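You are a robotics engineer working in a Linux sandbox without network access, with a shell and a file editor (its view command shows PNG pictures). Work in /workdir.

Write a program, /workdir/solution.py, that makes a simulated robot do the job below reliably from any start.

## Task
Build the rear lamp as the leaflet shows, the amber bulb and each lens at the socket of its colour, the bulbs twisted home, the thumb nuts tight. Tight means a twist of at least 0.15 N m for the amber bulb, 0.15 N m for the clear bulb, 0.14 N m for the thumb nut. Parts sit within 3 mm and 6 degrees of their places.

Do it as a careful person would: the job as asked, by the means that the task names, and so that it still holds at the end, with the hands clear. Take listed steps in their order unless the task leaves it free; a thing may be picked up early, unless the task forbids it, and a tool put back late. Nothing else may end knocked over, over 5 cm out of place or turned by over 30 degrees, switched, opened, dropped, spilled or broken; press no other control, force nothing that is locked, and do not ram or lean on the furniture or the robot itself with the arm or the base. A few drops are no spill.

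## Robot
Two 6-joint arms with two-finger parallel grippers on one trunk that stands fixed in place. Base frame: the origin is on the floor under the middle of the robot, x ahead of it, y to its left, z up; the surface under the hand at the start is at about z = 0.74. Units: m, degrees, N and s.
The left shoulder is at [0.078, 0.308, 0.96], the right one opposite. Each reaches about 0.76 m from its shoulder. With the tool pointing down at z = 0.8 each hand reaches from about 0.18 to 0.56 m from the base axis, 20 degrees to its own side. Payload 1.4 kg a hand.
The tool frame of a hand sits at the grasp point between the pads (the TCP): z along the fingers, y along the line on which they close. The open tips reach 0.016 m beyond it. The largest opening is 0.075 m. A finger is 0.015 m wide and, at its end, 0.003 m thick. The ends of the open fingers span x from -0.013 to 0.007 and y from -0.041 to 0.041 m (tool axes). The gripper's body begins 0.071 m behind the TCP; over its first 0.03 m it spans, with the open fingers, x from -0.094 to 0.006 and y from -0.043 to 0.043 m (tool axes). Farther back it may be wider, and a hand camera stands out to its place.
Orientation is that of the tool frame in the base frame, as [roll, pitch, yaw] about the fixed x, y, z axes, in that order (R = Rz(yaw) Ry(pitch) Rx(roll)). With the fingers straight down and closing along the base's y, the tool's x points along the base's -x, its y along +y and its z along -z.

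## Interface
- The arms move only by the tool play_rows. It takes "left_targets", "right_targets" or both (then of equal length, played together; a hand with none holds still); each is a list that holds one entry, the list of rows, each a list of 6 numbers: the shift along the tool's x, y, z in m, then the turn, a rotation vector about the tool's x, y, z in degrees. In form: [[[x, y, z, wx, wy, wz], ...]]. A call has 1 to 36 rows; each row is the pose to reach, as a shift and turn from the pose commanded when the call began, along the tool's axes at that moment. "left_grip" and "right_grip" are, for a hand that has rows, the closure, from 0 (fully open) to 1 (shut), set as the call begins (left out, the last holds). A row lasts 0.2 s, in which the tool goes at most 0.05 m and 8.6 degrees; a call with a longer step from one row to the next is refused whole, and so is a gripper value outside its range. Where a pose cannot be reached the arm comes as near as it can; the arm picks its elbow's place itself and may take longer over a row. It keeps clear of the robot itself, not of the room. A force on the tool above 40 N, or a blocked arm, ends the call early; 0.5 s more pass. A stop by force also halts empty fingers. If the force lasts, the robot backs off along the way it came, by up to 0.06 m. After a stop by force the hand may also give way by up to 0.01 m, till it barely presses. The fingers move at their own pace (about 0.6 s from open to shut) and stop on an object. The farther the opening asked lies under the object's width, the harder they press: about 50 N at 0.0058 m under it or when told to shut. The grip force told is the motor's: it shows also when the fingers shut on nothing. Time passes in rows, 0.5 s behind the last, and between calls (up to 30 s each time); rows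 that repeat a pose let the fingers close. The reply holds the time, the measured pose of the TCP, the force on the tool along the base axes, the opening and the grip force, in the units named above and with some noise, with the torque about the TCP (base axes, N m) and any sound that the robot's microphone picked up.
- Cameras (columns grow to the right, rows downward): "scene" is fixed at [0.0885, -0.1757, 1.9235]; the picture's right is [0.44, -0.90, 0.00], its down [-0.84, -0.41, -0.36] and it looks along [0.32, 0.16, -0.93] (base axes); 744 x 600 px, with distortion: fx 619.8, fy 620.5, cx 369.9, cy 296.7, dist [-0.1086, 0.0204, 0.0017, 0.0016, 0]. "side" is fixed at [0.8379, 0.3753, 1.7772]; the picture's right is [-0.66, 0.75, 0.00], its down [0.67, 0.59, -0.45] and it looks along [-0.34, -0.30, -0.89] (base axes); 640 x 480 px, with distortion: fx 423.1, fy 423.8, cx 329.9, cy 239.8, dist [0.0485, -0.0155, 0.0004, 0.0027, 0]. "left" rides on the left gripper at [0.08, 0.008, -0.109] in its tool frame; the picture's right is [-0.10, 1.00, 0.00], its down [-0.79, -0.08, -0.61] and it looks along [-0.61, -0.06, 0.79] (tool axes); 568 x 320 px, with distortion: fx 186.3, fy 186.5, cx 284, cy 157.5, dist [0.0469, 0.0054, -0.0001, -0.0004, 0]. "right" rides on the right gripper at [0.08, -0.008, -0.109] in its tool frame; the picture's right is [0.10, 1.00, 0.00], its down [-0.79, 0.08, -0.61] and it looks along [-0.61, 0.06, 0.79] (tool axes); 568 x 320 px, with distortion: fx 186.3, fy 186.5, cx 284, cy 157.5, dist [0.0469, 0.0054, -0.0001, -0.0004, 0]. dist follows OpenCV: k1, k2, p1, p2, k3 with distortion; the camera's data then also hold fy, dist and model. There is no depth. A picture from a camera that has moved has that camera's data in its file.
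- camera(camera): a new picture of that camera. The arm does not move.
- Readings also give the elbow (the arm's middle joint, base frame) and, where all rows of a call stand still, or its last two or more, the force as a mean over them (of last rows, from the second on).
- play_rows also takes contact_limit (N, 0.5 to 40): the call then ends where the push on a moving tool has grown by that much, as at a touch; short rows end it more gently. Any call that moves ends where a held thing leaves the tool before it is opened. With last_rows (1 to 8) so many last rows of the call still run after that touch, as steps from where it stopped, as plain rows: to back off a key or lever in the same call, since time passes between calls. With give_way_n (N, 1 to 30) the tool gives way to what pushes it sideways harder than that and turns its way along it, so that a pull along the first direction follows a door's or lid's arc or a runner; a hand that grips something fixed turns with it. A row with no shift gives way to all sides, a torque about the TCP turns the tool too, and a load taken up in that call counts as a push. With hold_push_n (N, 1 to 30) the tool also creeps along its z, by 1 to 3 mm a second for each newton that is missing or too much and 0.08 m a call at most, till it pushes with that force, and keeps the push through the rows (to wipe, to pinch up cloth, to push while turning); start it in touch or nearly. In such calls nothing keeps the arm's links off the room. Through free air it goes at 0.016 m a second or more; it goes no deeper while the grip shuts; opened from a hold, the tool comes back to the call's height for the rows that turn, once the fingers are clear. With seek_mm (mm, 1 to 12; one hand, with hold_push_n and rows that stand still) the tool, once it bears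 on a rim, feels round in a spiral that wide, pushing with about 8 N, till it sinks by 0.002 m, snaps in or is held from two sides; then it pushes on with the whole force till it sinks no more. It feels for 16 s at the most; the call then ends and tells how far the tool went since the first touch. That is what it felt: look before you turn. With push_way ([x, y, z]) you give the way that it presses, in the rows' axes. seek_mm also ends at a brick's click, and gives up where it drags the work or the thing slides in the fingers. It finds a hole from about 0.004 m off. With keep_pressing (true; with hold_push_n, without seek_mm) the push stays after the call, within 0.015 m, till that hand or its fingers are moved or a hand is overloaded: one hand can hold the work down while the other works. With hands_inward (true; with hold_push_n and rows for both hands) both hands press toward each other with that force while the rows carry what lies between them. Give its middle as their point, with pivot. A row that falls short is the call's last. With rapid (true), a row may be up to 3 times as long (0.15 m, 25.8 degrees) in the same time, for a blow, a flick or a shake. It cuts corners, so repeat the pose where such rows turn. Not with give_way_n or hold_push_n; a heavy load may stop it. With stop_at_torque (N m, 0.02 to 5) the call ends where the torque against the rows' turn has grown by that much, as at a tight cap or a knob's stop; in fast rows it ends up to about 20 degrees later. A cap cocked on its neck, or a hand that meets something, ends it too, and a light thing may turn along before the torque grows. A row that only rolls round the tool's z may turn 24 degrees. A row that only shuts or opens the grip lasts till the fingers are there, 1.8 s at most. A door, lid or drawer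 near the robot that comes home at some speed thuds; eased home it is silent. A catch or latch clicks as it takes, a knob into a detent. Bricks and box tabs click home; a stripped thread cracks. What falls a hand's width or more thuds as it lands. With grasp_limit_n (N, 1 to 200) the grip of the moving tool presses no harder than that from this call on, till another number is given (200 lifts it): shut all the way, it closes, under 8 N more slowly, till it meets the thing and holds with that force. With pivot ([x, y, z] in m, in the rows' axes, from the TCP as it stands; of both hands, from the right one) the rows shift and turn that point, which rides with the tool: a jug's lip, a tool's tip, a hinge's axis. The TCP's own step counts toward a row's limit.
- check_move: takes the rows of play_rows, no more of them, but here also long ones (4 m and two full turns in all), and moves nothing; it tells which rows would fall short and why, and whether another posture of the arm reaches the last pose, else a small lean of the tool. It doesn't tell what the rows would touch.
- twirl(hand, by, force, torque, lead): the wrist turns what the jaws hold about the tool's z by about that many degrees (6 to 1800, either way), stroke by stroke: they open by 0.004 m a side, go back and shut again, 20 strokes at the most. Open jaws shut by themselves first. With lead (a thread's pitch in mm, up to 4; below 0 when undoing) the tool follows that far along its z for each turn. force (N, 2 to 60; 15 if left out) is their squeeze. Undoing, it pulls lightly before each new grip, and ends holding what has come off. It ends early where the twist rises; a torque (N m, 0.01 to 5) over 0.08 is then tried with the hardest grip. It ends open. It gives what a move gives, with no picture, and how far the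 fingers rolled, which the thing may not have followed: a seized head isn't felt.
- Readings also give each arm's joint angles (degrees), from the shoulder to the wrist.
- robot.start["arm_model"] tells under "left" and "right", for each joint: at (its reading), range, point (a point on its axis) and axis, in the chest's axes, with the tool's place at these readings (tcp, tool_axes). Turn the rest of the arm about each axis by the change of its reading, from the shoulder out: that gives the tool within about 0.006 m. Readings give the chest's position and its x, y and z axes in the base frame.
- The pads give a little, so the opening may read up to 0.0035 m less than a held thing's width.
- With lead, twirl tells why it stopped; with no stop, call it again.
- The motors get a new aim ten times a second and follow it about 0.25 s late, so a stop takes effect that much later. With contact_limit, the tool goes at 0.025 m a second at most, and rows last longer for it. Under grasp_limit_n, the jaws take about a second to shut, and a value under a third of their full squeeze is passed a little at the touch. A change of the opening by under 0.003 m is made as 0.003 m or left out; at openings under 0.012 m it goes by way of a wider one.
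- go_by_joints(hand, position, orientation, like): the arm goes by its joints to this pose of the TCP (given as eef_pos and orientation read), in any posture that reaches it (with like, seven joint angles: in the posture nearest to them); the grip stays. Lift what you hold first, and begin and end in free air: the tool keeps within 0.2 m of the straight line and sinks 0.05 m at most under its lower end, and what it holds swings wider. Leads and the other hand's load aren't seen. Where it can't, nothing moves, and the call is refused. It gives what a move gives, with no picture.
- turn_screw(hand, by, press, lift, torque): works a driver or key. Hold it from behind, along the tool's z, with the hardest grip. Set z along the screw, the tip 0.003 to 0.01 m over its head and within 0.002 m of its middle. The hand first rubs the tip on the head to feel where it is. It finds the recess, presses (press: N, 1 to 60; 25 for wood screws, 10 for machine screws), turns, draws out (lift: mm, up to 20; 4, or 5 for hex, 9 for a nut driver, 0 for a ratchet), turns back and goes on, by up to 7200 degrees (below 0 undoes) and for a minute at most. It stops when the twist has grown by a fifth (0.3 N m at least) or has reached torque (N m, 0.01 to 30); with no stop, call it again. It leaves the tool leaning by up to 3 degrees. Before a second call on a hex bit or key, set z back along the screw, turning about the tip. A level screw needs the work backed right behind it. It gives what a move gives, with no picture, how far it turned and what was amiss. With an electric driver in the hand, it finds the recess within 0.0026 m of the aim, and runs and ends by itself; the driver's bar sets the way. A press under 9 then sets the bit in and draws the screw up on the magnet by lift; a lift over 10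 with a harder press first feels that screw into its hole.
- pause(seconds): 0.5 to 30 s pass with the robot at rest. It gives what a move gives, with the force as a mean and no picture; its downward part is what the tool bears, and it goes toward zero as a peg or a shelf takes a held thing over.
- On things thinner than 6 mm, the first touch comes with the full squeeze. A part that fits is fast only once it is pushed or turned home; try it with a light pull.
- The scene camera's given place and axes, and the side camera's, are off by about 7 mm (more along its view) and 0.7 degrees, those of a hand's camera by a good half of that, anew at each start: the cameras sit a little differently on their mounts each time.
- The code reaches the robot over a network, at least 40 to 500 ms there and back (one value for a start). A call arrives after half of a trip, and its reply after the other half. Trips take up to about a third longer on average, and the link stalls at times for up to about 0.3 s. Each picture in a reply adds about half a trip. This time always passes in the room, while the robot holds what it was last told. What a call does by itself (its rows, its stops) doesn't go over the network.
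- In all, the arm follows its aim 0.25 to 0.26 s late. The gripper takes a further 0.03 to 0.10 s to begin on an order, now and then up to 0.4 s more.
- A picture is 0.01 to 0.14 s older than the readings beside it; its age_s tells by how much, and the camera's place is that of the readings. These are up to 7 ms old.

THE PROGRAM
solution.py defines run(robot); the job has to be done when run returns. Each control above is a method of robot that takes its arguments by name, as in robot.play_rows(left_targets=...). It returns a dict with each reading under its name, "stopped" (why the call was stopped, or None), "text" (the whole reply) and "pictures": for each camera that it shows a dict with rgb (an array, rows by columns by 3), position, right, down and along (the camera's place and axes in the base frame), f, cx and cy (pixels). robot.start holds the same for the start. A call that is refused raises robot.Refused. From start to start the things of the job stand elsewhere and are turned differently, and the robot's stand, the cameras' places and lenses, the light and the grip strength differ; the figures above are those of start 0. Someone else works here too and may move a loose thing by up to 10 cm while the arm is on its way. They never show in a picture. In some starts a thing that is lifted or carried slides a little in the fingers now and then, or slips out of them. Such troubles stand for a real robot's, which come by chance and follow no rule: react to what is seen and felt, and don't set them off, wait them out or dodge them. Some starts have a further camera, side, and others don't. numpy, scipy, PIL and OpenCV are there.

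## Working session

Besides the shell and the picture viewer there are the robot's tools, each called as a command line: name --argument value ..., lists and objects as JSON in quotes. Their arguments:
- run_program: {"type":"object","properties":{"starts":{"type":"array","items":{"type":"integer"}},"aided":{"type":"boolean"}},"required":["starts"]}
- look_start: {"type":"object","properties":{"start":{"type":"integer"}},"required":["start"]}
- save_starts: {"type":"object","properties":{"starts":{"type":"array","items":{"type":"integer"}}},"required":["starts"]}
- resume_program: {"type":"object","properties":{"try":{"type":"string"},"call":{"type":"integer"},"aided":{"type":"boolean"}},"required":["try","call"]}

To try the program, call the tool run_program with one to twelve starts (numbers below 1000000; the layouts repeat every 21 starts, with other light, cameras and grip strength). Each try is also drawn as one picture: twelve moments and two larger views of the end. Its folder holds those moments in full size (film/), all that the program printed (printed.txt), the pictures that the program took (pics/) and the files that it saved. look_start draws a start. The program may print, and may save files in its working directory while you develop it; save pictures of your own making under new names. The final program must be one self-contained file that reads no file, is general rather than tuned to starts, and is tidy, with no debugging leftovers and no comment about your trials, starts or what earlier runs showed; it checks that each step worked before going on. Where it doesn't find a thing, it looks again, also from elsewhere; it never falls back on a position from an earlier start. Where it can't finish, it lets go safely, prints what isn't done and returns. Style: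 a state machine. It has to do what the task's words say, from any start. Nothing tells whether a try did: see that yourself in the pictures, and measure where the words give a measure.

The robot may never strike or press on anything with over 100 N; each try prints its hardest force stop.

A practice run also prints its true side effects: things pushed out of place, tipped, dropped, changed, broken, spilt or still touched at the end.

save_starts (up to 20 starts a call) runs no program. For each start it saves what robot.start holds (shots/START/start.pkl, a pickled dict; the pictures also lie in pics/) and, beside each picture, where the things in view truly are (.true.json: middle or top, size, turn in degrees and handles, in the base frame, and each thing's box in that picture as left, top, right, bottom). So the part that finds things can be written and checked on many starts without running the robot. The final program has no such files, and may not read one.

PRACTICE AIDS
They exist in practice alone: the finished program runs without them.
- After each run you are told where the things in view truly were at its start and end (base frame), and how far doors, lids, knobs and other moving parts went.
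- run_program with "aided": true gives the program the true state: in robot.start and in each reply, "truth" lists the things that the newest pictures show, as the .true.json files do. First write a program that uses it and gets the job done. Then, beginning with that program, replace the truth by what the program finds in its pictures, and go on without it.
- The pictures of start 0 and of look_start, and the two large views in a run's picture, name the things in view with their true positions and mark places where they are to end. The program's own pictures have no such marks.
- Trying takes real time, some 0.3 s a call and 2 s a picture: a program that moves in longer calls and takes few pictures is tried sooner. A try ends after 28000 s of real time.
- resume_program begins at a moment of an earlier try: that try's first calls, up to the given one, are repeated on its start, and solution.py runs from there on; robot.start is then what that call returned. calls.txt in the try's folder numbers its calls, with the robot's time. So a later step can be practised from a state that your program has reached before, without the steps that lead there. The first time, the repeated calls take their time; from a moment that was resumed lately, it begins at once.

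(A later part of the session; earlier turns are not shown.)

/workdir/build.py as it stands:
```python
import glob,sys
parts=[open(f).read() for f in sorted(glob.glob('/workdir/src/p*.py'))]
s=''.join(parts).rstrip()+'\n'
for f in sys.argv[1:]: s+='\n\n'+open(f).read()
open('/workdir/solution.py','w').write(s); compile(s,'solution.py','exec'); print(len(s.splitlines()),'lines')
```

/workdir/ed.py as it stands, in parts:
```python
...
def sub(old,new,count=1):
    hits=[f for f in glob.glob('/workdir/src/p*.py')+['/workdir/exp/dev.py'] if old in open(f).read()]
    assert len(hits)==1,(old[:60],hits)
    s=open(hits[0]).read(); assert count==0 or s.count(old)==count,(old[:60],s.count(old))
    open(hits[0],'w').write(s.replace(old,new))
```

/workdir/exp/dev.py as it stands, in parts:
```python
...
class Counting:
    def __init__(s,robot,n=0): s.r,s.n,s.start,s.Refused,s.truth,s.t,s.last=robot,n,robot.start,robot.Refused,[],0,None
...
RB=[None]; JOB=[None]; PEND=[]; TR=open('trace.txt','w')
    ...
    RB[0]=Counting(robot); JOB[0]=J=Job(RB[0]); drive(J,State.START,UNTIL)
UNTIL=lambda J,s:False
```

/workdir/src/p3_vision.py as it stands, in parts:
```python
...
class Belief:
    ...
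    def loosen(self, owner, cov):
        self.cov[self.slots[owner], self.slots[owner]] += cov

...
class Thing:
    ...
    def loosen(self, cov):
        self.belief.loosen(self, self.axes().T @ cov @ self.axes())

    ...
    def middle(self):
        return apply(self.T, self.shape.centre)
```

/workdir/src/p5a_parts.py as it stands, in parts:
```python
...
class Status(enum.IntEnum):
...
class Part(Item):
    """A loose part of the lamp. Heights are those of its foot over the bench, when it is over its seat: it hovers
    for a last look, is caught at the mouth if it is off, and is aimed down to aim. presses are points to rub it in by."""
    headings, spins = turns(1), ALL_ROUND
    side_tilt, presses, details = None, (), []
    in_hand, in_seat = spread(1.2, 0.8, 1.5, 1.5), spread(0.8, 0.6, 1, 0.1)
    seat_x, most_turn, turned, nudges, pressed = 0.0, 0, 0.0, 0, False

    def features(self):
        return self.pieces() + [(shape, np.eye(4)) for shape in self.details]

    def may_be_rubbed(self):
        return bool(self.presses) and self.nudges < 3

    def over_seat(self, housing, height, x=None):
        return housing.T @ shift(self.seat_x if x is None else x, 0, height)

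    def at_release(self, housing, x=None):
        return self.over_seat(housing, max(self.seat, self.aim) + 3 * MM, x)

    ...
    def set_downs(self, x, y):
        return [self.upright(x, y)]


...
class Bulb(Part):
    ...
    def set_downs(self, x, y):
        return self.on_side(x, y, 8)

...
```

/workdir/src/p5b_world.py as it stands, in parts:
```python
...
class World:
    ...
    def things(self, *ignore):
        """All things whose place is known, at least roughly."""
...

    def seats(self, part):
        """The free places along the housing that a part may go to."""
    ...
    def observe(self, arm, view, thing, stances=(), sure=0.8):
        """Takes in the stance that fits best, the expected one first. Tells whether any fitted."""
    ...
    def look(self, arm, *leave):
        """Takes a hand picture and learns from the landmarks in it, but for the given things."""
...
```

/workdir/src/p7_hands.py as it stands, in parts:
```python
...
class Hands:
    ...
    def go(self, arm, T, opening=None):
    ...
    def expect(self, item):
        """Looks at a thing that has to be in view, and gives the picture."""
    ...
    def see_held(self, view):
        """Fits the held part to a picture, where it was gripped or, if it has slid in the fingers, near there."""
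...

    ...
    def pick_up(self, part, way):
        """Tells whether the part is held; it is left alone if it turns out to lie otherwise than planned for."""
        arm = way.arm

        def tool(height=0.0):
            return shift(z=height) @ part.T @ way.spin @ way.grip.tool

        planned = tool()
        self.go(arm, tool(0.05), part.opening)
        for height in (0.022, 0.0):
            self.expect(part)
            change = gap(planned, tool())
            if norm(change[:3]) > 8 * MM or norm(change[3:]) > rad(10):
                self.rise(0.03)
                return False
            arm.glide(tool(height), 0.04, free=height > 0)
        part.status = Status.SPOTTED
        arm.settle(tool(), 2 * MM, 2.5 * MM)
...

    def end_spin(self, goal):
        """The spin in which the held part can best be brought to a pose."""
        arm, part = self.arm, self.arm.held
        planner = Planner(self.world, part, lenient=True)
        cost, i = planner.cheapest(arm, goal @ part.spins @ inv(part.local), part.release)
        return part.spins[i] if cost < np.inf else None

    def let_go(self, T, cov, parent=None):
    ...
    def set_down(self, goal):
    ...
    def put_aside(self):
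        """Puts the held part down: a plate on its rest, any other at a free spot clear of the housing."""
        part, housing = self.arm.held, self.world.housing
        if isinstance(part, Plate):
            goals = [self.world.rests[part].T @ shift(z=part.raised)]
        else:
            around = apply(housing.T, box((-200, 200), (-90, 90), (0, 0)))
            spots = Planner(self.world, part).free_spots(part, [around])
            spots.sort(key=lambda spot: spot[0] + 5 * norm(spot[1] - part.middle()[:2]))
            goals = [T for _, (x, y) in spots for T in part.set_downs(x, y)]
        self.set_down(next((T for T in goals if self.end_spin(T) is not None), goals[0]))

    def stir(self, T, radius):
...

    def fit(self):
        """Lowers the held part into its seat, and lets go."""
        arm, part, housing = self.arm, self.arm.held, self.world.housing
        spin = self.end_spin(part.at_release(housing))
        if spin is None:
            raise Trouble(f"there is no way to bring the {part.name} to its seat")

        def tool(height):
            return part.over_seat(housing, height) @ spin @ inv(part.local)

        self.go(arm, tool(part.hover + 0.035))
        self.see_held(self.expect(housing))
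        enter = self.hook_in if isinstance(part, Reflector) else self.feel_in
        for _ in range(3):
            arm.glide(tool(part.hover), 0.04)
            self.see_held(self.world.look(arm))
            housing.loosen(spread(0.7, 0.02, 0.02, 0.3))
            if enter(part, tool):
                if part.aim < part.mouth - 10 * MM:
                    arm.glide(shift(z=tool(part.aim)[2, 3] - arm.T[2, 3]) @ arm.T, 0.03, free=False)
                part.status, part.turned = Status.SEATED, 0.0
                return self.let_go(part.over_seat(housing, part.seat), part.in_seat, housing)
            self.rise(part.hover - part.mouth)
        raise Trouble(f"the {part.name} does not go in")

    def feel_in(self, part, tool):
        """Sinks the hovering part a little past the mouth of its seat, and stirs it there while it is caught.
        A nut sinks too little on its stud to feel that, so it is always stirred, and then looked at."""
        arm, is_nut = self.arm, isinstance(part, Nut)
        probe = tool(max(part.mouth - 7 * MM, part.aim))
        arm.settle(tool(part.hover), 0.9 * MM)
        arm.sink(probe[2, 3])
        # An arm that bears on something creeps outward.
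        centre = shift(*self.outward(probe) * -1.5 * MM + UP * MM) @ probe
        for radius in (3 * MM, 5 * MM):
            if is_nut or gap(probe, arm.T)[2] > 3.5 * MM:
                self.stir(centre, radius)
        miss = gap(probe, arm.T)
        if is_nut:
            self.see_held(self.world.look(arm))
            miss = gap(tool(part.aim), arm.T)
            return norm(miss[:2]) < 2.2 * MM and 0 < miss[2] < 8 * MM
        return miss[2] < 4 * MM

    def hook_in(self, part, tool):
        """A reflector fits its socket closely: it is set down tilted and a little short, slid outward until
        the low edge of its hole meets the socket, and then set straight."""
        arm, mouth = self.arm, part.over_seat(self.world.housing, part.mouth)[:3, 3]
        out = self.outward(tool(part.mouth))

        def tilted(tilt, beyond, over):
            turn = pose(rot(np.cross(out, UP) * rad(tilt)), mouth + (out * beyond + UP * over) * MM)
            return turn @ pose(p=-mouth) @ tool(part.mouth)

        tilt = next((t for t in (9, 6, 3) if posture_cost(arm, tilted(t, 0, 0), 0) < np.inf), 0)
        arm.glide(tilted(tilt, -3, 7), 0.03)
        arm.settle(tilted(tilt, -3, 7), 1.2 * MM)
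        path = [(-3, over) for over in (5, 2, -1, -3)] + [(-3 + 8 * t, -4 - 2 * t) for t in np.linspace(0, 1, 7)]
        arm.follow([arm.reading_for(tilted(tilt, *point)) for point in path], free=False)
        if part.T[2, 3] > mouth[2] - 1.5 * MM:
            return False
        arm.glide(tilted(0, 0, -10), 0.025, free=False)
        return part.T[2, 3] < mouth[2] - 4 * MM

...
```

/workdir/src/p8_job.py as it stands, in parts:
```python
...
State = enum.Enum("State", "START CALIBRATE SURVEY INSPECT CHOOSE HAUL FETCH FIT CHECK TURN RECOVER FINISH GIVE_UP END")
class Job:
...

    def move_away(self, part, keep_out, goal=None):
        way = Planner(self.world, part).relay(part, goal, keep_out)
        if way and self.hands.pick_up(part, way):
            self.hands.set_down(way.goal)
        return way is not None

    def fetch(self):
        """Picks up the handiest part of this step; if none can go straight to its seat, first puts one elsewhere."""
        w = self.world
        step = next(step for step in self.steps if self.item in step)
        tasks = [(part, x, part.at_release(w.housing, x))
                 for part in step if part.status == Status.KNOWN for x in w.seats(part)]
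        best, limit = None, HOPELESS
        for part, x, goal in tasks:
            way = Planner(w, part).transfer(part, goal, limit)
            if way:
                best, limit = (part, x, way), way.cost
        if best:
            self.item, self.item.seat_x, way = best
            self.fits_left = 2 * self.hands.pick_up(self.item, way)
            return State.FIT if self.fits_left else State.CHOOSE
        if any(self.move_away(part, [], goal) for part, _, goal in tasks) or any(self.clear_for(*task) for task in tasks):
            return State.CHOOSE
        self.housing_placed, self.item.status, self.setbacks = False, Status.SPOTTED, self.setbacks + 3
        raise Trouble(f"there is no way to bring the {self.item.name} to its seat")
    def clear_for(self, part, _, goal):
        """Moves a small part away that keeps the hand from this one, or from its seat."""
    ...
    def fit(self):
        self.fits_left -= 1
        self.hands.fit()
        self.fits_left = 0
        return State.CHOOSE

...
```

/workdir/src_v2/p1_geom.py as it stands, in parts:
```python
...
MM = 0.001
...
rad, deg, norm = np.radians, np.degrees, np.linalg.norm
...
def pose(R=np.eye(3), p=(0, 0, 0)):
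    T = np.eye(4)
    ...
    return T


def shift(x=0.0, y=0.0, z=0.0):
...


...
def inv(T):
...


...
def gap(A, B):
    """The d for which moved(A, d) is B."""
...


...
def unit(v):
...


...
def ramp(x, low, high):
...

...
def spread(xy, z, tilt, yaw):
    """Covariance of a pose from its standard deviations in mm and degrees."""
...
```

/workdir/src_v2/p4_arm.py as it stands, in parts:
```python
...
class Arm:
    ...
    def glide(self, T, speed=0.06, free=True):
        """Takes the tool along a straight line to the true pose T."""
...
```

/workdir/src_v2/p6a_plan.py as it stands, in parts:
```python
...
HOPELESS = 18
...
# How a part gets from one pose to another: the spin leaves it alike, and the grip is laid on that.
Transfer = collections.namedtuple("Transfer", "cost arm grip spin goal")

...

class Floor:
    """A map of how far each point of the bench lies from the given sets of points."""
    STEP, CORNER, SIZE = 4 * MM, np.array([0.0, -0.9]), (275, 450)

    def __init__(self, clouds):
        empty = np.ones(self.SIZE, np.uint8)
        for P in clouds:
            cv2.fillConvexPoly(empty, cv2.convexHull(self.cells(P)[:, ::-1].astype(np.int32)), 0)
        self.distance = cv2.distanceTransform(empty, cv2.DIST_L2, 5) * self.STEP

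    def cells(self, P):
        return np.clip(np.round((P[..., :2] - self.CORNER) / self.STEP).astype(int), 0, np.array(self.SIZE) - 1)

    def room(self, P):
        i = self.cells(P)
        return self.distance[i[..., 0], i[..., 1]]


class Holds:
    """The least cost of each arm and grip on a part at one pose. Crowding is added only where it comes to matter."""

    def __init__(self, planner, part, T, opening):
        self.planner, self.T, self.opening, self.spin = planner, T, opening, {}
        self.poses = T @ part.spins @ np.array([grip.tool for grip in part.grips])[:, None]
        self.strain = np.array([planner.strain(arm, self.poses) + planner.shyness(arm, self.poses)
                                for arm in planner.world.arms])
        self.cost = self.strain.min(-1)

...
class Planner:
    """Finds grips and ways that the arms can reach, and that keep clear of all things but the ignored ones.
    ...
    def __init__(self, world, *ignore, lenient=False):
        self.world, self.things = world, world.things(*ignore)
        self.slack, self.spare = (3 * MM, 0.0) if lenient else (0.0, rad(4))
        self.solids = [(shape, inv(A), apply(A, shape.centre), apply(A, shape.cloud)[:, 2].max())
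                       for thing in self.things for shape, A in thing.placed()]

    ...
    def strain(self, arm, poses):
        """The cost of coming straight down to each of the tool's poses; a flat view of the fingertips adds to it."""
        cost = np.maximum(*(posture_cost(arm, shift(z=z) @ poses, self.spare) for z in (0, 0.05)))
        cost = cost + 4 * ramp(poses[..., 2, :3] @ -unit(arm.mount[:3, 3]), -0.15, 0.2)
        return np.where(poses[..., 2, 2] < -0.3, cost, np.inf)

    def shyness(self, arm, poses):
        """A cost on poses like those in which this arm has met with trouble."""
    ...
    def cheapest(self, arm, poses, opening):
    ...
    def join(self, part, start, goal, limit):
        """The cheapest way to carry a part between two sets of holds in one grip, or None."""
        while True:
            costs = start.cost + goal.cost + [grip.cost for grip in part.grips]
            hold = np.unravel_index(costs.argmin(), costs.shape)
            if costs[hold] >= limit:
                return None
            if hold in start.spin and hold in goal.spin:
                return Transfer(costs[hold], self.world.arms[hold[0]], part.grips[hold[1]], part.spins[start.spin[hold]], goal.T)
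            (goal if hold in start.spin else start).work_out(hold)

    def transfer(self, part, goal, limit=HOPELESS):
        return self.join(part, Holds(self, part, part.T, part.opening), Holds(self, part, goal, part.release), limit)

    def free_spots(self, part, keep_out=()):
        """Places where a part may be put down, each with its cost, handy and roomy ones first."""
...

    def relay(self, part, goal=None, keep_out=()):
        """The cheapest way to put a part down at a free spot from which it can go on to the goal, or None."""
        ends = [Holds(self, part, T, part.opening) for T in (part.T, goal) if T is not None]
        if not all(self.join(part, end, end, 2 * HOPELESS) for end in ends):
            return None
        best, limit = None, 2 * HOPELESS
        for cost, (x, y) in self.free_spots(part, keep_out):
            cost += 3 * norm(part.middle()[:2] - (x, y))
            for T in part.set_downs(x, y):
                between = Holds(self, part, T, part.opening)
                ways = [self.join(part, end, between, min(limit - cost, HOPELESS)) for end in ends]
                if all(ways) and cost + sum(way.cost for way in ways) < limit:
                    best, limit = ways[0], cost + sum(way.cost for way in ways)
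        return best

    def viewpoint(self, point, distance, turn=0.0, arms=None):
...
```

```bash
cd /workdir; cat src/p3_vision.py
```

```text
# ---------------------------------------------------------------- seeing

class View:
    """A picture with its camera. T is the best estimate of the camera's pose."""

    def __init__(self, picture):
        self.rgb = np.ascontiguousarray(picture["rgb"])
        self.height, self.width = self.rgb.shape[:2]
        self.focal = np.array([picture["f"], picture.get("fy", picture["f"])])
        self.centre = np.array([picture["cx"], picture["cy"]])
        self.dist = np.array(picture.get("dist", np.zeros(5)), float)
        u, _, v = np.linalg.svd(np.c_[picture["right"], picture["down"], picture["along"]])
        self.told = pose(u @ v, picture["position"])
        self.T = self.told
        self.blind = np.zeros((self.height, self.width), np.uint8)
        self.lab = cv2.cvtColor(self.rgb.astype(np.float32) / 255, cv2.COLOR_RGB2Lab)
        light, a, b = cv2.split(self.lab)
        value = self.rgb.max(2).astype(np.float32)
        # Scaled so that a plain edge steps by one or more.
        self.channels = np.stack([-light / 10, value / 25, -b / 9, (a + 0.6 * b) / 12, light / 8, a / 4, b / 4,
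                                  -b / (light + 16) / 0.05])
        self.slopes = {}

    def pixels(self, P):
        depth = np.maximum(P[..., 2], 1e-3)
        x, y = np.clip(P[..., 0] / depth, -2, 2), np.clip(P[..., 1] / depth, -2, 2)
        k1, k2, p1, p2, k3 = self.dist
        r2 = x * x + y * y
        f = 1 + r2 * (k1 + r2 * (k2 + r2 * k3))
        return np.stack([x * f + 2 * p1 * x * y + p2 * (r2 + 2 * x * x),
                         y * f + p1 * (r2 + 2 * y * y) + 2 * p2 * x * y], -1) * self.focal + self.centre

    def project(self, P):
        return self.pixels(apply(inv(self.T), P))

    def shows(self, P, border=3):
        """Whether points lie in the picture and clear of the gripper."""
        C = apply(inv(self.T), P)
        u = self.pixels(C)
        inside = (C[:, 2] > 0.02) & (u >= border).all(1) & (u < (self.width - border, self.height - border)).all(1)
        i = np.where(inside[:, None], u + 0.5, 0).astype(int)
        return inside & (self.blind[i[:, 1], i[:, 0]] == 0)

    def blank(self, P, margin):
        hull = cv2.convexHull(np.round(self.project(P)).astype(np.int32))
        cv2.fillConvexPoly(self.blind, hull, 1)
        cv2.polylines(self.blind, [hull], True, 1, 2 * margin + 1)

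    def against_bench(self):
        """How much lighter, redder and bluer each pixel is than the bench would be there."""
        r, g, b = cv2.split(np.log(cv2.GaussianBlur(self.rgb.astype(np.float32), (0, 0), 0.6) + 8))
        colour = np.dstack([(r + g + b) / 3, r - g, b - g])
        P = np.mgrid[0.36:0.75:0.01, -0.55:0.55:0.01, BENCH:1].reshape(3, -1).T
        column, row = np.round(np.vstack([self.project(P[self.shows(P)]), self.centre])).astype(int).T
        x, y = np.meshgrid(np.linspace(-1, 1, self.width), np.linspace(-1, 1, self.height))
        terms, samples = np.dstack([x ** 0, x, y, x * x, x * y, y * y]), colour[row, column]
        smooth = np.outer(np.eye(6)[0], np.median(samples, 0))
        for tolerance in (1.5, 1, 0.7):
            A, miss = terms[row, column], samples - terms[row, column] @ smooth
            plain = (np.abs(miss) / (0.12, 0.05, 0.05)).max(1) < tolerance
            smooth += np.linalg.solve(A[plain].T @ A[plain] + np.eye(6) / 10, A[plain].T @ miss[plain])
        return cv2.split((colour - terms @ smooth).astype(np.float32))

    def suits(self, tone, u):
        """How far the pixels u may lie inside an edge of a tone."""
        if tone == BLUE:
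            return ramp(sample(self.channels[2], u), 0.6, 1.2)
        return ramp(sample(self.against_bench[2], u), 0.0, 0.035) if tone == GREY else 1

    def slope(self, blur):
        """Gradients of the channels, scaled so that a step of one gives one at any blur."""
        if blur not in self.slopes:
            soft = np.stack([cv2.GaussianBlur(t, (0, 0), blur) for t in self.channels])
            self.slopes[blur] = np.stack(np.gradient(soft, axis=(2, 1)), -1) * np.float32(2.5 * np.hypot(blur, 1))
        return self.slopes[blur]


def sample(image, u):
    return map_coordinates(image, [u[..., 1], u[..., 0]], order=1, mode="nearest")


def edge_step(tone, steps):
    return norm(steps, axis=0) if tone == ANY else np.max(steps, axis=0)


class Contour:
    """The visible edges of a set of pieces at the pose T: where they fall in the picture, and how they move.
    The pieces after the first are details, and count less."""

    def __init__(self, view, pieces, T, others=()):
        eye = view.T[:3, 3]
        placed = [(shape, T @ offset) for shape, offset in pieces]
        found = []
        for i, (shape, A) in enumerate(placed):
            E, R = shape.edges(apply(inv(A), eye)), A[:3, :3].T
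            found.append(np.c_[apply(A, E[:, :3]), E[:, 3:6] @ R, E[:, 6:9] @ R, E[:, 9], np.full(len(E), 0.4 if i else 1)])
        E = np.vstack(found)
        E = E[view.shows(E[:, :3])]
        E = E[~hidden(E[:, :3], eye, [piece for piece in placed if not piece[0].clear] + list(others))]
        self.points, self.tone = E[:, :3], E[:, 9].astype(int)
        self.at = view.project(self.points)
        step = view.project(self.points + E[:, 3:6]) - self.at
        normal = unit(np.c_[step[:, 1], -step[:, 0]])
        outward = view.project(self.points + E[:, 6:9] * 1e-4) - self.at
        self.normal = normal * np.sign((normal * outward).sum(1))[:, None]
        self.weight = np.minimum(norm(step, axis=1) / 2, 3) * E[:, 10]
        self.tolerance = np.maximum(0.8, 0.45 * MM * view.focal[0] / norm(self.points - eye, axis=1))
        slide = np.stack([view.project(self.points + e * 1e-5) - self.at for e in np.eye(3)], -1) / 1e-5
        self.flow = np.concatenate([slide, np.cross((self.points - T[:3, 3])[:, None], slide)], -1)

    def match(self, view, reach):
        """For each point, the distance along its normal to the best edge, and whether there is one."""
        s = np.arange(-reach - 1, reach + 1.01, 0.5)
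        along = np.c_[-self.normal[:, 1], self.normal[:, 0]]
        X = (self.at[:, None, None] + s[:, None, None] * self.normal[:, None, None]
             + np.array([-0.8, 0, 0.8])[:, None] * along[:, None, None])
        steps = np.zeros((len(X), len(s) - 4))
        for tone in np.unique(self.tone):
            rows = self.tone == tone
            v = np.array([sample(view.channels[c], X[rows]) for c in CHANNELS[tone]]).mean(-1)
            steps[rows] = edge_step(tone, v[..., :-4] - v[..., 4:]) * view.suits(tone, X[rows, :-4, 1])
        s = s[2:-2]
        peaks = np.zeros(steps.shape, bool)
        peaks[:, 1:-1] = (steps[:, 1:-1] >= steps[:, :-2]) & (steps[:, 1:-1] > steps[:, 2:])
        merit = np.where(peaks, np.sqrt(np.maximum(steps, 0)) * np.exp(-0.5 * (s / reach) ** 2), 0)
        k, i = np.clip(merit.argmax(1), 1, len(s) - 2), np.arange(len(X))
        before, best, after = steps[i, k - 1], steps[i, k], steps[i, k + 1]
        fine = np.clip(0.5 * (before - after) / np.minimum(before - 2 * best + after, -1e-6), -0.5, 0.5)
        return s[k] + 0.5 * fine, (merit.max(1) > 0) & (best > 0.3)


def hidden(P, eye, placed):
    """Which points are hidden from the eye by the placed shapes."""
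    sight = unit(eye - P)
    out = np.zeros(len(P), bool)
    for shape, A in placed:
        to_centre = apply(A, shape.centre) - P
        nearest = (to_centre * sight).sum(1)
        i = np.nonzero(~out & (norm(np.cross(to_centre, sight), axis=1) < shape.radius) & (nearest > -shape.radius))[0]
        if len(i):
            first = np.maximum(nearest[i] - shape.radius, 2 * MM)
            t = first[:, None] + np.arange(0, 2 * shape.radius, 2.5 * MM)
            inside = shape.distance(apply(inv(A), P[i, None] + t[..., None] * sight[i, None])) < -0.3 * MM
            out[i] = (inside & (t < norm(eye - P[i], axis=1)[:, None])).any(1)
    return out


def coarse_search(view, contour, cov):
    """Tries a grid of poses over the ways in which the contour is most unsure; gives the best and the grid's step."""
    pick = np.linspace(0, len(contour.at) - 1, min(len(contour.at), 110)).astype(int)
    at, normal, weight, tone = (a[pick] for a in (contour.at, contour.normal, contour.weight, contour.tone))
    root = np.linalg.cholesky(cov + 1e-14 * np.eye(6))
    flow = contour.flow[pick] @ root
    across = np.einsum("nk,nkj->nj", normal, flow) * np.sqrt(weight / weight.sum())[:, None]
    _, sizes, ways = np.linalg.svd(across, full_matrices=False)
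    step = 1.0
    while np.prod(2 * np.floor(3 * sizes / step) + 1) > 12000:
        step *= 1.2
    axes = [np.arange(-n, n + 1) * step / max(size, 1e-9) for size, n in zip(sizes, np.floor(3 * sizes / step))]
    grid = np.stack(np.meshgrid(*axes), -1).reshape(-1, 6)
    grid = grid[norm(grid, axis=1) < 3.6] @ ways
    u = np.round(at + np.einsum("nkj,gj->gnk", flow, grid)).astype(int)
    x, y = np.clip(u[..., 0], 0, view.width - 1), np.clip(u[..., 1], 0, view.height - 1)
    slopes = view.slope(float(np.ceil(step * 1.4) / 2))
    fall = np.zeros(x.shape)
    for kind in np.unique(tone):
        rows = tone == kind
        steps = [-(slopes[c, y[:, rows], x[:, rows]] * normal[rows]).sum(-1) for c in CHANNELS[kind]]
        fall[:, rows] = np.clip(edge_step(kind, steps), -0.3, 4) * view.suits(kind, u[:, rows] - normal[rows] * (1 + step))
    merit = np.where(view.blind[y, x] | (x != u[..., 0]) | (y != u[..., 1]), 0.2, fall / (1 + np.abs(fall)))
    score = merit @ weight / weight.sum() - 0.004 * (grid ** 2).sum(1)
    return root @ grid[score.argmax()], step


CHANCE_FIT, LEAST_EVIDENCE = 0.35, 14


class Sighting:
    """A pose fitted to a picture. fit is the share of the visible contour that lies on edges, and surprise is
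    the square of how far the pose lies from the expected one, in standard deviations."""

    def __init__(self, T, information=None, fit=0.0, length=0.0, surprise=0.0):
        self.T, self.information, self.fit, self.length, self.surprise = T, information, fit, length, surprise

    def good(self, fit, length=10):
        return self.fit >= fit and self.length >= length

    def evidence(self, least_fit, handicap=0.0):
        """How much more of its contour lies on edges than would by chance."""
        return (self.fit - CHANCE_FIT - handicap) * self.length - self.surprise / 2 if self.good(least_fit) else -np.inf


def locate(view, pieces, T0, cov, others=()):
    """Fits the pieces, expected at T0 with the covariance cov, to the edges of the picture."""
    T, step, window = T0, 1.0, cov
    for _ in range(2):
        contour = Contour(view, pieces, T, others)
        if len(contour.at) < 8:
            return Sighting(T0)
        d, step = coarse_search(view, contour, window)
        T = moved(T, d)
        if step < 1.5:
            break
        across = np.einsum("nk,nkj->nj", contour.normal, contour.flow)
        window = np.linalg.inv(np.linalg.inv(cov) + across.T @ across / len(across) / (1.5 * step) ** 2)
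    # The seventh unknown is how many pixels the whole outline looks fatter than it is.
    prior = np.zeros((7, 7))
    prior[:6, :6], prior[6, 6] = np.linalg.inv(cov), 1 / 0.25 ** 2
    fat = 0.0
    for reach in (max(3.0, 2 * round(step)), 2.5, 2.0, 2.0):
        contour = Contour(view, pieces, T, others)
        if len(contour.at) < 8:
            return Sighting(T0)
        miss, found = contour.match(view, reach)
        J = np.c_[np.einsum("nk,nkj->nj", contour.normal, contour.flow), np.ones(len(miss))]
        length = contour.weight.sum()
        trust = contour.weight * found * min(1, 40 / length) / 0.35 ** 2
        x, start = np.r_[np.zeros(6), fat], np.r_[gap(T0, T), 0]
        for _ in range(6):
            w = trust / (1 + ((miss - J @ x) / (reach / 4)) ** 2)
            data = J.T @ (J * w[:, None])
            x = np.linalg.solve(data + prior, J.T @ (w * miss) - prior @ start)
        T, fat = moved(T, x[:6]), x[6]
    information = data[:6, :6] - np.outer(data[:6, 6], data[:6, 6]) / (data[6, 6] + prior[6, 6])
    fit = contour.weight[found & (np.abs(miss - J @ x) < contour.tolerance)].sum() / length
    return Sighting(T, information, fit, length, gap(T0, T) @ prior[:6, :6] @ gap(T0, T))


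# ---------------------------------------------------------------- what is known

class Belief:
    """One Kalman filter over the errors of both arms, of the cameras and of the places of all things."""

    def __init__(self):
        self.cov = np.zeros((0, 0))
        self.slots = {}

    def reset(self, owner, cov):
        if owner not in self.slots:
            self.slots[owner] = slice(len(self.cov), len(self.cov) + len(cov))
            self.cov = np.pad(self.cov, (0, len(cov)))
        s = self.slots[owner]
        self.cov[s], self.cov[:, s] = 0, 0
        self.cov[s, s] = cov

    def loosen(self, owner, cov):
        self.cov[self.slots[owner], self.slots[owner]] += cov

    def fade(self, owner, keep, variance):
        s = self.slots[owner]
        self.cov[s] *= keep[:, None]
        self.cov[:, s] *= keep
        self.loosen(owner, np.diag((1 - keep ** 2) * variance))

    def rows(self, blocks):
        H = np.zeros((len(blocks[0][1]), len(self.cov)))
        for owner, block in blocks:
            H[:, self.slots[owner]] += block
        return H

    def expected(self, blocks):
        """Covariance of an apparent pose that hangs on the given (owner, Jacobian) blocks."""
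        H = self.rows(blocks)
        return H @ self.cov @ H.T + spread(0.15, 0.15, 0.1, 0.1)

    def learn(self, blocks, residual, information):
        """Moves all owners until residual() is gone, and takes in what the picture told."""
        weigh = np.linalg.inv(self.expected(blocks))
        link = self.cov @ self.rows(blocks).T
        for _ in range(2):
            change = link @ weigh @ residual()
            for owner, s in self.slots.items():
                owner.nudge(change[s])
        self.cov -= link @ (weigh - weigh @ np.linalg.inv(weigh + information) @ weigh) @ link.T
        self.cov = (self.cov + self.cov.T) / 2


class Thing:
    """A rigid set of (shape, offset) pieces. It rides on its parent (an arm or a thing), if it has one."""

    def __init__(self, belief, name, shape, extras=()):
        self.belief, self.name, self.shape, self.extras = belief, name, shape, list(extras)
        self.put(np.eye(4), np.zeros((6, 6)))

    def put(self, T, cov, parent=None):
        self.parent, self.local = parent, T if parent is None else inv(parent.T) @ T
        self.belief.reset(self, self.axes().T @ cov @ self.axes())

    def loosen(self, cov):
        self.belief.loosen(self, self.axes().T @ cov @ self.axes())

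    def nudge(self, d):
        self.local = moved(self.local, d)

    def axes(self):
        return np.eye(6) if self.parent is None else np.kron(np.eye(2), self.parent.T[:3, :3])

    @property
    def T(self):
        return self.local if self.parent is None else self.parent.T @ self.local

    def blocks(self):
        """How its pose hangs on the unknowns of the belief."""
        if self.parent is None:
            return [(self, self.axes())]
        carry = lever(self.T[:3, 3] - self.parent.T[:3, 3])
        return [(self, self.axes())] + [(owner, carry @ block) for owner, block in self.parent.blocks()]

    def pieces(self):
        return [(self.shape, np.eye(4))] + self.extras

    def features(self):
        """The pieces by which it is found in a picture."""
        return self.pieces()

    def placed(self):
        T = self.T
        return [(shape, T @ offset) for shape, offset in self.pieces()]

    def cloud(self):
        return np.vstack([apply(A, shape.cloud) for shape, A in self.placed()])

    def distance_to(self, T):
        """How far its points would move at most, were it at T."""
        return norm(apply(T, self.shape.cloud) - apply(self.T, self.shape.cloud), axis=1).max()

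    def middle(self):
        return apply(self.T, self.shape.centre)
```

```bash
cd /workdir; cat ed.py; cat src/p2_shapes.py | sed -n 1,206p
```

```text
import glob
def sub(old,new,count=1):
    hits=[f for f in glob.glob('/workdir/src/p*.py')+['/workdir/exp/dev.py'] if old in open(f).read()]
    assert len(hits)==1,(old[:60],hits)
    s=open(hits[0]).read(); assert count==0 or s.count(old)==count,(old[:60],s.count(old))
    open(hits[0],'w').write(s.replace(old,new))
# ---------------------------------------------------------------- shapes

# How the inside of an edge differs from its outside in a picture, and in which of a view's channels that may show.
DARK, BRIGHT, BLUE, WARM, SHINY, ANY, GREY = range(7)
CHANNELS = {DARK: [0], BRIGHT: [1], BLUE: [2], WARM: [3], SHINY: [1, 2], ANY: [4, 5, 6], GREY: [7]}


def edge_set(points, steps, outward, tone):
    """Rows of: point, step along the edge, direction out of the material, tone."""
    return np.c_[points, steps, outward, np.full(len(points), tone)]


def circle(r, z, tone, x=0.0, inward=False):
    n = int(np.clip(2 * np.pi * r / (2 * MM), 16, 64))
    a = np.arange(n) * 2 * np.pi / n
    out = np.c_[np.cos(a), np.sin(a), 0 * a]
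    return edge_set(out * r + (x, 0, z), np.cross(UP, out) * 2 * np.pi * r / n, -out if inward else out, tone)


class Lathe:
    """A solid of revolution about z; its profile, and that of its bore, is rows of radius and height in mm.
    Its outline shows from the height seen_from up. A clear one does not hide the other pieces of its thing."""

    def __init__(self, profile, tone=None, rings=(), bore=None, seen_from=0, clear=False):
        self.r, self.z = np.array(profile, float).T * MM
        self.seen_from, self.clear = seen_from * MM, clear
        self.tone, self.bore = tone, bore and np.array(bore).T[::-1] * MM
        self.rings = [circle(r * MM, z * MM, t, inward=inward) for r, z, t, inward in rings]
        self.centre = np.array([0, 0, (self.z[0] + self.z[-1]) / 2])
        self.radius = np.hypot(self.r.max(), np.ptp(self.z) / 2)
        self.cloud = np.vstack([circle(r, z, 0)[::2, :3] for r, z in zip(self.r, self.z)])

    def distance(self, P):
        z, r = P[..., 2], np.hypot(P[..., 0], P[..., 1])
        side = r - np.interp(z, self.z, self.r)
        if self.bore is not None:
            side = np.maximum(side, np.interp(z, *self.bore) - r)
        return np.maximum(side, np.maximum(self.z[0] - z, z - self.z[-1]))

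    def edges(self, eye):
        E = np.vstack(self.rings + (self.silhouette(eye) if self.tone is not None else []) + [np.zeros((0, 10))])
        return E[E[:, 2] >= self.seen_from]

    def silhouette(self, eye):
        faces = np.vstack([(0, -1), unit(np.c_[np.diff(self.z), -np.diff(self.r)]), (0, 1)])
        found = []
        for i, (r, z) in enumerate(zip(self.r, self.z)):
            below, above = faces[i], faces[i + 1]
            if below[0] * above[1] - below[1] * above[0] > 0:
                E = circle(r, z, self.tone)
                sight = np.c_[E[:, 6:8] @ eye[:2] - r, np.full(len(E), eye[2] - z)]
                mean = unit(below + above)
                E[:, 6:9] = E[:, 6:9] * mean[0] + UP * mean[1]
                found.append(E[(sight @ below) * (sight @ above) < 0])
            if i + 1 < len(self.r) and above[0] > 0.05:
                c = (r - above[1] * (eye[2] - z) / above[0]) / (norm(eye[:2]) + 1e-9)
                for a in heading(eye) + np.arccos(c) * np.array([1, -1]) if abs(c) < 1 else ():
                    out = np.array([np.cos(a), np.sin(a), 0])
                    span = out * (self.r[i + 1] - r) + UP * (self.z[i + 1] - z)
                    n = int(np.ceil(norm(span) / (2 * MM)))
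                    points = out * r + UP * z + np.outer((np.arange(n) + 0.5) / n, span)
                    normal = out * above[0] + UP * above[1]
                    found.append(edge_set(points, np.tile(span / n, (n, 1)), np.tile(normal, (n, 1)), self.tone))
        return found


class Slab:
    """A plate with round corners and round holes along its length (mm). Its outline is seen at its
    top edge, unless it is covered, or where the wall faces the eye at its foot; a mirroring wall shows only the
    height seen_at."""

    def __init__(self, length, width, corner, height, tone=None, holes=(), fillet=0, seen_at=None, covered=False):
        self.half, self.covered = np.array([length, width]) / 2 * MM, covered
        self.corner, self.height, self.fillet, self.clear = corner * MM, height * MM, fillet * MM, False
        self.levels = (0, self.height) if seen_at is None else (seen_at * MM, seen_at * MM)
        self.holes = [(x * MM, r * MM) for x, r, _ in holes]
        self.centre = np.array([0, 0, self.height / 2])
        self.radius = norm(np.r_[self.half, self.height / 2])
        rim = self.outline(0 if tone is None else tone)
        self.cloud = np.vstack([rim[::3, :3], rim[::3, :3] + UP * self.height])
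        self.rim = np.vstack([rim[:0 if tone is None else None]]
                             + [circle(r * MM, 0, t, x * MM, True) for x, r, t in holes if t is not None])

    def outline(self, tone):
        arc = circle(self.corner, 0, tone)
        arc = arc[np.abs(arc[:, 6:8]).min(1) > 0.01]
        arc[:, :2] += np.sign(arc[:, 6:8]) * (self.half - self.corner)
        found = [arc]
        for axis, sign in itertools.product((0, 1), (1, -1)):
            span = 2 * (self.half[axis] - self.corner)
            n = int(np.ceil(span / (4 * MM)))
            along, out = np.eye(3)[axis], sign * np.eye(3)[1 - axis]
            points = np.outer((np.arange(n) + 0.5) / n - 0.5, along * span) + out * self.half[1 - axis]
            found.append(edge_set(points, np.tile(along * span / n, (n, 1)), np.tile(out, (n, 1)), tone))
        return np.vstack(found)

    def distance(self, P):
        d = np.abs(P[..., :2]) - (self.half - self.corner)
        side = norm(np.maximum(d, 0), axis=-1) + np.minimum(d.max(-1), 0) - self.corner
        for x, r in self.holes:
            side = np.maximum(side, r - np.hypot(P[..., 0] - x, P[..., 1]))
        side, end = side + self.fillet, np.maximum(-P[..., 2], P[..., 2] - self.height) + self.fillet
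        return np.where((side > 0) & (end > 0), np.hypot(side, end), np.maximum(side, end)) - self.fillet

    def edges(self, eye):
        E = self.rim.copy()
        out, up = unit(np.c_[((eye - E[:, :3]) * E[:, 6:9]).sum(1), np.full(len(E), eye[2])]).T
        E[:, 2] = np.where(out > 0, *self.levels) + self.fillet * (np.sign(out) - out)
        E[:, :3] += E[:, 6:9] * self.fillet * (up - 1)[:, None]
        return E[out > 0.15] if self.covered else E


PITCH, STUD_X = 74, 138
SOCKETS, STUDS = np.array([-PITCH, 0, PITCH]) * MM, np.array([-STUD_X, STUD_X]) * MM
GLOBE = 37 * MM


def openings(r, tone, stud_r=None, stud_tone=None):
    return ([(x, r, tone) for x in (-PITCH, 0, PITCH)]
            + [(x, stud_r, stud_tone) for x in (-STUD_X, STUD_X) if stud_r])


def lens_shape(tone):
    return Lathe([(33, 0), (33, 3), (29, 3.1), (27, 27), (24, 28), (23, 32), (17, 35), (6, 38)], tone)


def bulb_shape(tone):
    return Lathe([(7.5, 0), (7.5, 18), (7.7, 21), (9.6, 27), (12.2, 32.5), (13, 37), (12.3, 41.2), (10.2, 45),
                  (7, 48), (3, 49.7)], tone, seen_from=19, clear=True)


HOUSING = Slab(306, 80, 25, 30, DARK, openings(22, None), fillet=3)
SOCKET = Lathe([(11, 0), (11, 26.5)], bore=[(7.7, 0), (7.7, 26.5)],
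               rings=[(11.1, 26.5, BRIGHT, False), (7.5, 26.5, BRIGHT, True)])
STUD = Lathe([(3, 33), (3, 47.5), (2, 49)], BRIGHT)
GLAND = Slab(16, 14, 2, 20)
BOWL = [(15, 0), (22, 22.9), (27, 23), (27, 32)]
REFLECTOR = Lathe(BOWL, bore=[(11.5, 0), (19, 23), (23.5, 32)],
                  rings=[(24.4, 31.3, BRIGHT, True), (27, 31.3, SHINY, False)])
REFLECTOR_WALL = Lathe(BOWL, ANY, clear=True)
SEAL = Slab(306, 80, 25, 2, BLUE, openings(27.2, BLUE, 7, BLUE))
BEZEL = Slab(306, 80, 25, 6, ANY, openings(30.2, ANY, 4), seen_at=4.5)
LENS = {"amber": lens_shape(WARM), "red": lens_shape(WARM), "clear": lens_shape(ANY)}
BULB = {"amber": bulb_shape(WARM), "clear": bulb_shape(ANY)}
# A chrome cap mirrors the bench at its sides, and shows mostly by a grey stripe along its middle.
BULB_CAP = {"amber": [Lathe([(7.5, 0), (7.5, 17.5)], ANY, rings=[(7, 18, BRIGHT, False)])],
            "clear": [Lathe([(7.5, 0), (7.5, 17.5)], ANY, rings=[(7, 18, ANY, False)], clear=True)]
                     + [Lathe([(5, 2), (5, 17)], GREY)] * 2}
NUT = Lathe([(7.8, 0), (7.8, 2.95), (9.7, 3), (9.7, 13), (8.5, 14)], DARK)
# What shows reliably of these shapes once the seal is on.
SEALED = {HOUSING: Slab(306, 80, 25, 30, DARK, fillet=3, covered=True),
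          REFLECTOR: Lathe(BOWL, rings=[(27, 31.3, BLUE, True)]),
          SEAL: Slab(306, 80, 25, 2, BLUE),
          BEZEL: Slab(306, 80, 25, 6, ANY, seen_at=4.5)}
BULB_BLOCK = Slab(170, 40, 4, 16, WARM, [(x, 8.5, DARK) for x in (-55, 0, 55)])
REFLECTOR_BLOCK = Slab(236, 50, 6, 8, WARM)
PEG = Lathe([(11, 8), (11, 14)])
REST_SPINE, REST_BAR = Slab(244, 30, 1, 8), Slab(9, 88, 1, 17)
LEAFLET_FOOT, LEAFLET_SHEET = Slab(4, 440, 1, 2), Slab(315, 440, 1, 2)

# A finger, level by level from its tip: z, the x of its sloping back, and its thickness (mm).
FINGER = np.array([(16, -7, 2.2), (8, -13, 3.8), (0, -19, 6), (-10, -28, 8.5), (-20, -38, 11), (-30, -47, 14.5),
                   (-40, -57, 18.5), (-50, -72, 24), (-58, -94, 28), (-71, -94, 28)]) * MM
FINGER_FRONT = 6.5 * MM
TIP = np.array([(FINGER_FRONT, 0, FINGER[0, 0]), (FINGER[0, 1], 0, FINGER[0, 0])])


def finger_corners(width, sign):
    return np.array([[(x, sign * (width / 2 + t), z) for x in (FINGER_FRONT, back) for t in (0, thick)]
                     for z, back, thick in FINGER])


@functools.cache
def gripper_cloud(millimetres):
    """Points on fingers, body and camera in the tool frame, at an opening."""
    camera = pose(rot_y(-np.arctan2(0.61, 0.79)), (0.08, 0, -0.109))
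    points = [box((-94, 6), (-45, 45), (-101, -71), 15), box((-74, -14), (-30, 30), (-170, -110), 20),
              apply(camera, box((-10, 10), (-26, 26), (-21, 0), 11)), box((0, 60), (-10, 10), (-135, -120), 20)]
    for z in np.r_[16:-12:-4, -12:-72:-10] * MM:
        back, thick = (np.interp(-z, -FINGER[:, 0], FINGER[:, k]) for k in (1, 2))
        xs = np.linspace(back, FINGER_FRONT, 4 if z > -0.02 else 7)
        points.append([(x, sign * (millimetres * MM / 2 + t), z) for x in xs for t in (0, thick) for sign in (1, -1)])
    return np.vstack(points)


class Fingers:
    """The outline that the open fingers show to their own camera, in the tool frame: up the outer edge, over the
    tip and down the inner edge, as x, distance from the pad's face and z (mm)."""
    CORNERS = np.array([(6.5, 15.1, -30), (6.5, 7.5, -12), (6.5, 5.1, 1.1), (6.5, 2.8, 14), (5.2, 3.2, 16.5),
                        (6.9, 0, 14.1), (-3.3, 0, 14.7), (-13, 0.5, 8), (-28, 1.1, -10), (-47, 2.6, -30)]) * MM
    clear = True

    def __init__(self):
        found = []
        for sign in (1, -1):
            for i, (a, b) in enumerate(itertools.pairwise((self.CORNERS + (0, OPENING / 2, 0)) * (1, sign, 1))):
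                n = int(np.ceil(norm(b - a) / (2 * MM)))
                out = (1, 0, 1) if i == 4 else (0, sign if i < 4 else -sign, 0)
                points = a + np.outer((np.arange(n) + 0.5) / n, b - a)
                found.append(edge_set(points, np.tile((b - a) / n, (n, 1)), np.tile(out, (n, 1)), DARK))
        self.outline = np.vstack(found)

    def edges(self, eye):
        return self.outline
```

```bash
cd /workdir; cat > e6.py <<'EOF'
from ed import sub
sub('''Transfer = collections.namedtuple("Transfer", "cost arm grip spin goal")''','''Transfer = collections.namedtuple("Transfer", "cost arm grip spin opening goal")''')
sub('''    def __init__(self, planner, part, T, opening):
        self.planner, self.T, self.opening, self.spin = planner, T, opening, {}
        self.poses = T @ part.spins @ np.array([grip.tool for grip in part.grips])[:, None]
        self.strain = np.array([planner.strain(arm, self.poses) + planner.shyness(arm, self.poses)
                                for arm in planner.world.arms])
''','''    def __init__(self, planner, part, T, at_seat=False):
        self.planner, self.T, self.spin = planner, T, {}
        self.opening = part.release if at_seat or planner.lenient else part.opening
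        self.poses = T @ part.spins @ np.array([grip.tool for grip in part.grips])[:, None]
        self.strain = np.array([planner.strain(arm, self.poses) + planner.shyness(arm, self.poses)
                                + 7 * at_seat * ramp(sight_slope(arm, self.poses), -0.42, -0.12)
                                for arm in planner.world.arms])
''')
sub('''class Floor:
''','''def sight_slope(arm, T):
    """The upward part of the way from a hand's camera to its fingertips; a flat view tells little of distances."""
    return T[..., 2, :3] @ -unit(arm.mount[:3, 3])


class Floor:
''')
sub('''        self.world, self.things = world, world.things(*ignore)
''','''        self.world, self.things, self.lenient = world, world.things(*ignore), lenient
''')
sub('''4 * ramp(poses[..., 2, :3] @ -unit(arm.mount[:3, 3]), -0.15, 0.2)''','''4 * ramp(sight_slope(arm, poses), -0.15, 0.2)''')
sub('''                return Transfer(costs[hold], self.world.arms[hold[0]], part.grips[hold[1]], part.spins[start.spin[hold]], goal.T)
''','''                arm, grip, spin = self.world.arms[hold[0]], part.grips[hold[1]], part.spins[start.spin[hold]]
                return Transfer(costs[hold], arm, grip, spin, start.opening, goal.T)
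''')
sub('''Holds(self, part, part.T, part.opening), Holds(self, part, goal, part.release), limit)''','''Holds(self, part, part.T), Holds(self, part, goal, at_seat=True), limit)''')
sub('''    def relay(self, part, goal=None, keep_out=()):
        """The cheapest way to put a part down at a free spot from which it can go on to the goal, or None."""
        ends = [Holds(self, part, T, part.opening) for T in (part.T, goal) if T is not None]
        if not all(self.join(part, end, end, 2 * HOPELESS) for end in ends):
            return None
        best, limit = None, 2 * HOPELESS
        for cost, (x, y) in self.free_spots(part, keep_out):
            cost += 3 * norm(part.middle()[:2] - (x, y))
            for T in part.set_downs(x, y):
                between = Holds(self, part, T, part.opening)
                ways = [self.join(part, end, between, min(limit - cost, HOPELESS)) for end in ends]
                if all(ways) and cost + sum(way.cost for way in ways) < limit:
                    best, limit = ways[0], cost + sum(way.cost for way in ways)
        return best
''','''    def relay(self, part, goal=None, keep_out=(), onward=HOPELESS):
        """The cheapest way to put a part down at a free spot from which it can go on to the goal for less than the
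        cost onward, or None."""
        start, end = Holds(self, part, part.T), goal is not None and Holds(self, part, goal, at_seat=True)
        if not self.join(part, start, start, 2 * HOPELESS) or end and not self.join(part, end, end, 2 * onward):
            return None
        best, limit = None, 2 * HOPELESS
        for cost, (x, y) in self.free_spots(part, keep_out):
            for T in part.set_downs(x, y):
                between, left = Holds(self, part, T), limit - cost - 3 * norm(part.middle()[:2] - (x, y))
                second = self.join(part, between, end or between, min(left, onward))
                first = second and self.join(part, start, between, min(left - second.cost, HOPELESS))
                if first:
                    best, limit = first, limit - left + first.cost + second.cost
        return best
''')
sub('''        self.go(arm, tool(0.05), part.opening)
        for height in (0.022, 0.0):''','''        self.go(arm, tool(0.05), way.opening)
        for height in (0.022, 0.0):''')
sub('''    def move_away(self, part, keep_out, goal=None):
        way = Planner(self.world, part).relay(part, goal, keep_out)
        if way and self.hands.pick_up(part, way):
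            self.hands.set_down(way.goal)
        return way is not None

    def fetch(self):
        """Picks up the handiest part of this step; if none can go straight to its seat, first puts one elsewhere."""
        w = self.world
        step = next(step for step in self.steps if self.item in step)
        tasks = [(part, x, part.at_release(w.housing, x))
                 for part in step if part.status == Status.KNOWN for x in w.seats(part)]
        best, limit = None, HOPELESS
        for part, x, goal in tasks:
            way = Planner(w, part).transfer(part, goal, limit)
            if way:
                best, limit = (part, x, way), way.cost
        if best:
            self.item, self.item.seat_x, way = best
            self.fits_left = 2 * self.hands.pick_up(self.item, way)
            return State.FIT if self.fits_left else State.CHOOSE
        if any(self.move_away(part, [], goal) for part, _, goal in tasks) or any(self.clear_for(*task) for task in tasks):
            return State.CHOOSE
''','''    def move_away(self, part, keep_out=(), goal=None, onward=HOPELESS, lenient=False):
        way = Planner(self.world, part, lenient=lenient).relay(part, goal, keep_out, onward)
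        if way and self.hands.pick_up(part, way):
            part.moves += 1
            self.hands.set_down(way.goal)
        return way is not None

    def fetch(self):
        """Picks up the handiest part of this step, or first puts it where it is handier."""
        w = self.world
        step = next(step for step in self.steps if self.item in step)
        tasks = [(part, x, part.at_release(w.housing, x))
                 for part in step if part.status == Status.KNOWN for x in w.seats(part)]
        for lenient in (False, True):
            best, limit = None, HOPELESS
            for part, x, goal in tasks:
                way = Planner(w, part, lenient=lenient).transfer(part, goal, limit)
                if way:
                    best, limit = (part, x, way), way.cost
            if best:
                self.item, self.item.seat_x, way = best
                onward = way.cost - 4 - 3 * self.item.moves
                if onward > 3 and self.move_away(self.item, (), way.goal, onward, lenient):
                    return State.CHOOSE
                self.fits_left = 2 * self.hands.pick_up(self.item, way)
                return State.FIT if self.fits_left else State.CHOOSE
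            if (any(self.move_away(part, (), goal, lenient=lenient) for part, _, goal in tasks)
                    or not lenient and any(self.clear_for(*task) for task in tasks)):
                return State.CHOOSE
''')
sub('''    seat_x, most_turn, turned, nudges, pressed = 0.0, 0, 0.0, 0, False''','''    seat_x, most_turn, turned, nudges, moves, pressed = 0.0, 0, 0.0, 0, 0, False''')
sub('''        self.set_down(next((T for T in goals if self.end_spin(T) is not None), goals[0]))
''','''        options = (T for lenient in (False, True) for T in goals if self.end_spin(T, lenient) is not None)
        self.set_down(next(options, goals[0]))
''')
sub('''    def end_spin(self, goal):
        """The spin in which the held part can best be brought to a pose."""
        arm, part = self.arm, self.arm.held
        planner = Planner(self.world, part, lenient=True)
        cost, i = planner.cheapest(arm, goal @ part.spins @ inv(part.local), part.release)
        return part.spins[i] if cost < np.inf else None
''','''    def end_spin(self, goal, lenient=True):
        """The spin in which the held part can best be brought to a pose; unless lenient, only with ease."""
        arm, part = self.arm, self.arm.held
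        planner = Planner(self.world, part, lenient=lenient)
        cost, i = planner.cheapest(arm, goal @ part.spins @ inv(part.local), part.release)
        return part.spins[i] if cost < (np.inf if lenient else 4) else None
''')
sub('''        def tool(height):
            return part.over_seat(housing, height) @ spin @ inv(part.local)

        self.go(arm, tool(part.hover + 0.035))
        self.see_held(self.expect(housing))
        enter = self.hook_in if isinstance(part, Reflector) else self.feel_in
        for _ in range(3):
            arm.glide(tool(part.hover), 0.04)
            self.see_held(self.world.look(arm))
            housing.loosen(spread(0.7, 0.02, 0.02, 0.3))
''','''        def tool(height):
            return shift(*beyond) @ part.over_seat(housing, height) @ spin @ inv(part.local)

        beyond = np.zeros(3)
        self.go(arm, tool(part.hover + 0.035))
        self.see_held(self.expect(housing))
        enter = self.hook_in if isinstance(part, Reflector) else self.feel_in
        # Distances are seen least well, so further tries go along the line of sight.
        for step in offsets:
            arm.glide(tool(part.hover), 0.04)
            view = self.world.look(arm, housing)
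            self.world.observe(arm, view, housing)
            self.see_held(view)
            housing.loosen(spread(0.7, 0.02, 0.02, 0.3))
            sight = unit(part.over_seat(housing, part.mouth)[:3, 3] - view.T[:3, 3])
            beyond = sight * (1, 1, 0) * step * (2.5 + 2 * ramp(sight[2], -0.6, -0.3)) * MM
''')
sub('''    def fit(self):
        """Lowers the held part into its seat, and lets go."""''','''    def fit(self, offsets):
        """Lowers the held part into its seat, and lets go."""''')
sub('''        self.hands.fit()
''','''        self.hands.fit((0, -1, 1) if self.fits_left else (0, -2, 2))
''')
sub('''            miss = gap(tool(part.aim), arm.T)
            return norm(miss[:2]) < 2.2 * MM and 0 < miss[2] < 8 * MM''','''            miss = gap(part.over_seat(self.world.housing, part.aim), part.T)
            return norm(miss[:2]) < 2.2 * MM and 0 < miss[2] < 8 * MM''')
sub('''        arm, mouth = self.arm, part.over_seat(self.world.housing, part.mouth)[:3, 3]
''','''        arm, mouth = self.arm, (tool(part.mouth) @ part.local)[:3, 3]
''')
sub('''UNTIL=lambda J,s:False''','''UNTIL=lambda J,s:RB[0].n>2600 or J.setbacks>14''')
EOF
python3 e6.py && python3 build.py exp/dev.py && grep -n "part.opening" src/*.py; cat q4.py | head -30; python3 -c "
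import tab
" | head -30
```

```text
2611 lines
src/p6a_plan.py:55:        self.opening = part.release if at_seat or planner.lenient else part.opening
src/p8_job.py:178:        hand = apply(part.T @ way.spin @ way.grip.tool, gripper_cloud(round(part.opening / MM)))
exec(open('fw.py').read())
for s,k in((1,0),(5,0),(1,1),(4,1),(9,1),(16,1),(19,1)):
    W=fake_world(s); p=(W.seal,W.bezel)[k]; a=W.arms[k]; PL=Planner(W,p); PL0=Planner(W,p,*W.small_parts); o=[]
    for g,pit in zip(p.grips,np.repeat(range(-30,61,5),2)):
        poses=p.T@p.spins@g.tool; st=PL.strain(a,poses)
        if st.min()<np.inf:
            T=poses[st.argmin()]; c=gripper_cloud(round(p.opening/MM)); e=c[:,2]>-.02
            o.append(f'{pit}: s{st.min():.1f} tip{PL.clearance(apply(T,c[e]))*1e3:.0f} rest{PL.clearance(apply(T,c[~e]))*1e3:.0f}/{PL0.clearance(apply(T,c[~e]))*1e3:.0f}')
    print(s,p.name,p.T[:2,3],round(deg(heading(p.T[:3,0]))),' | '.join(o))
```

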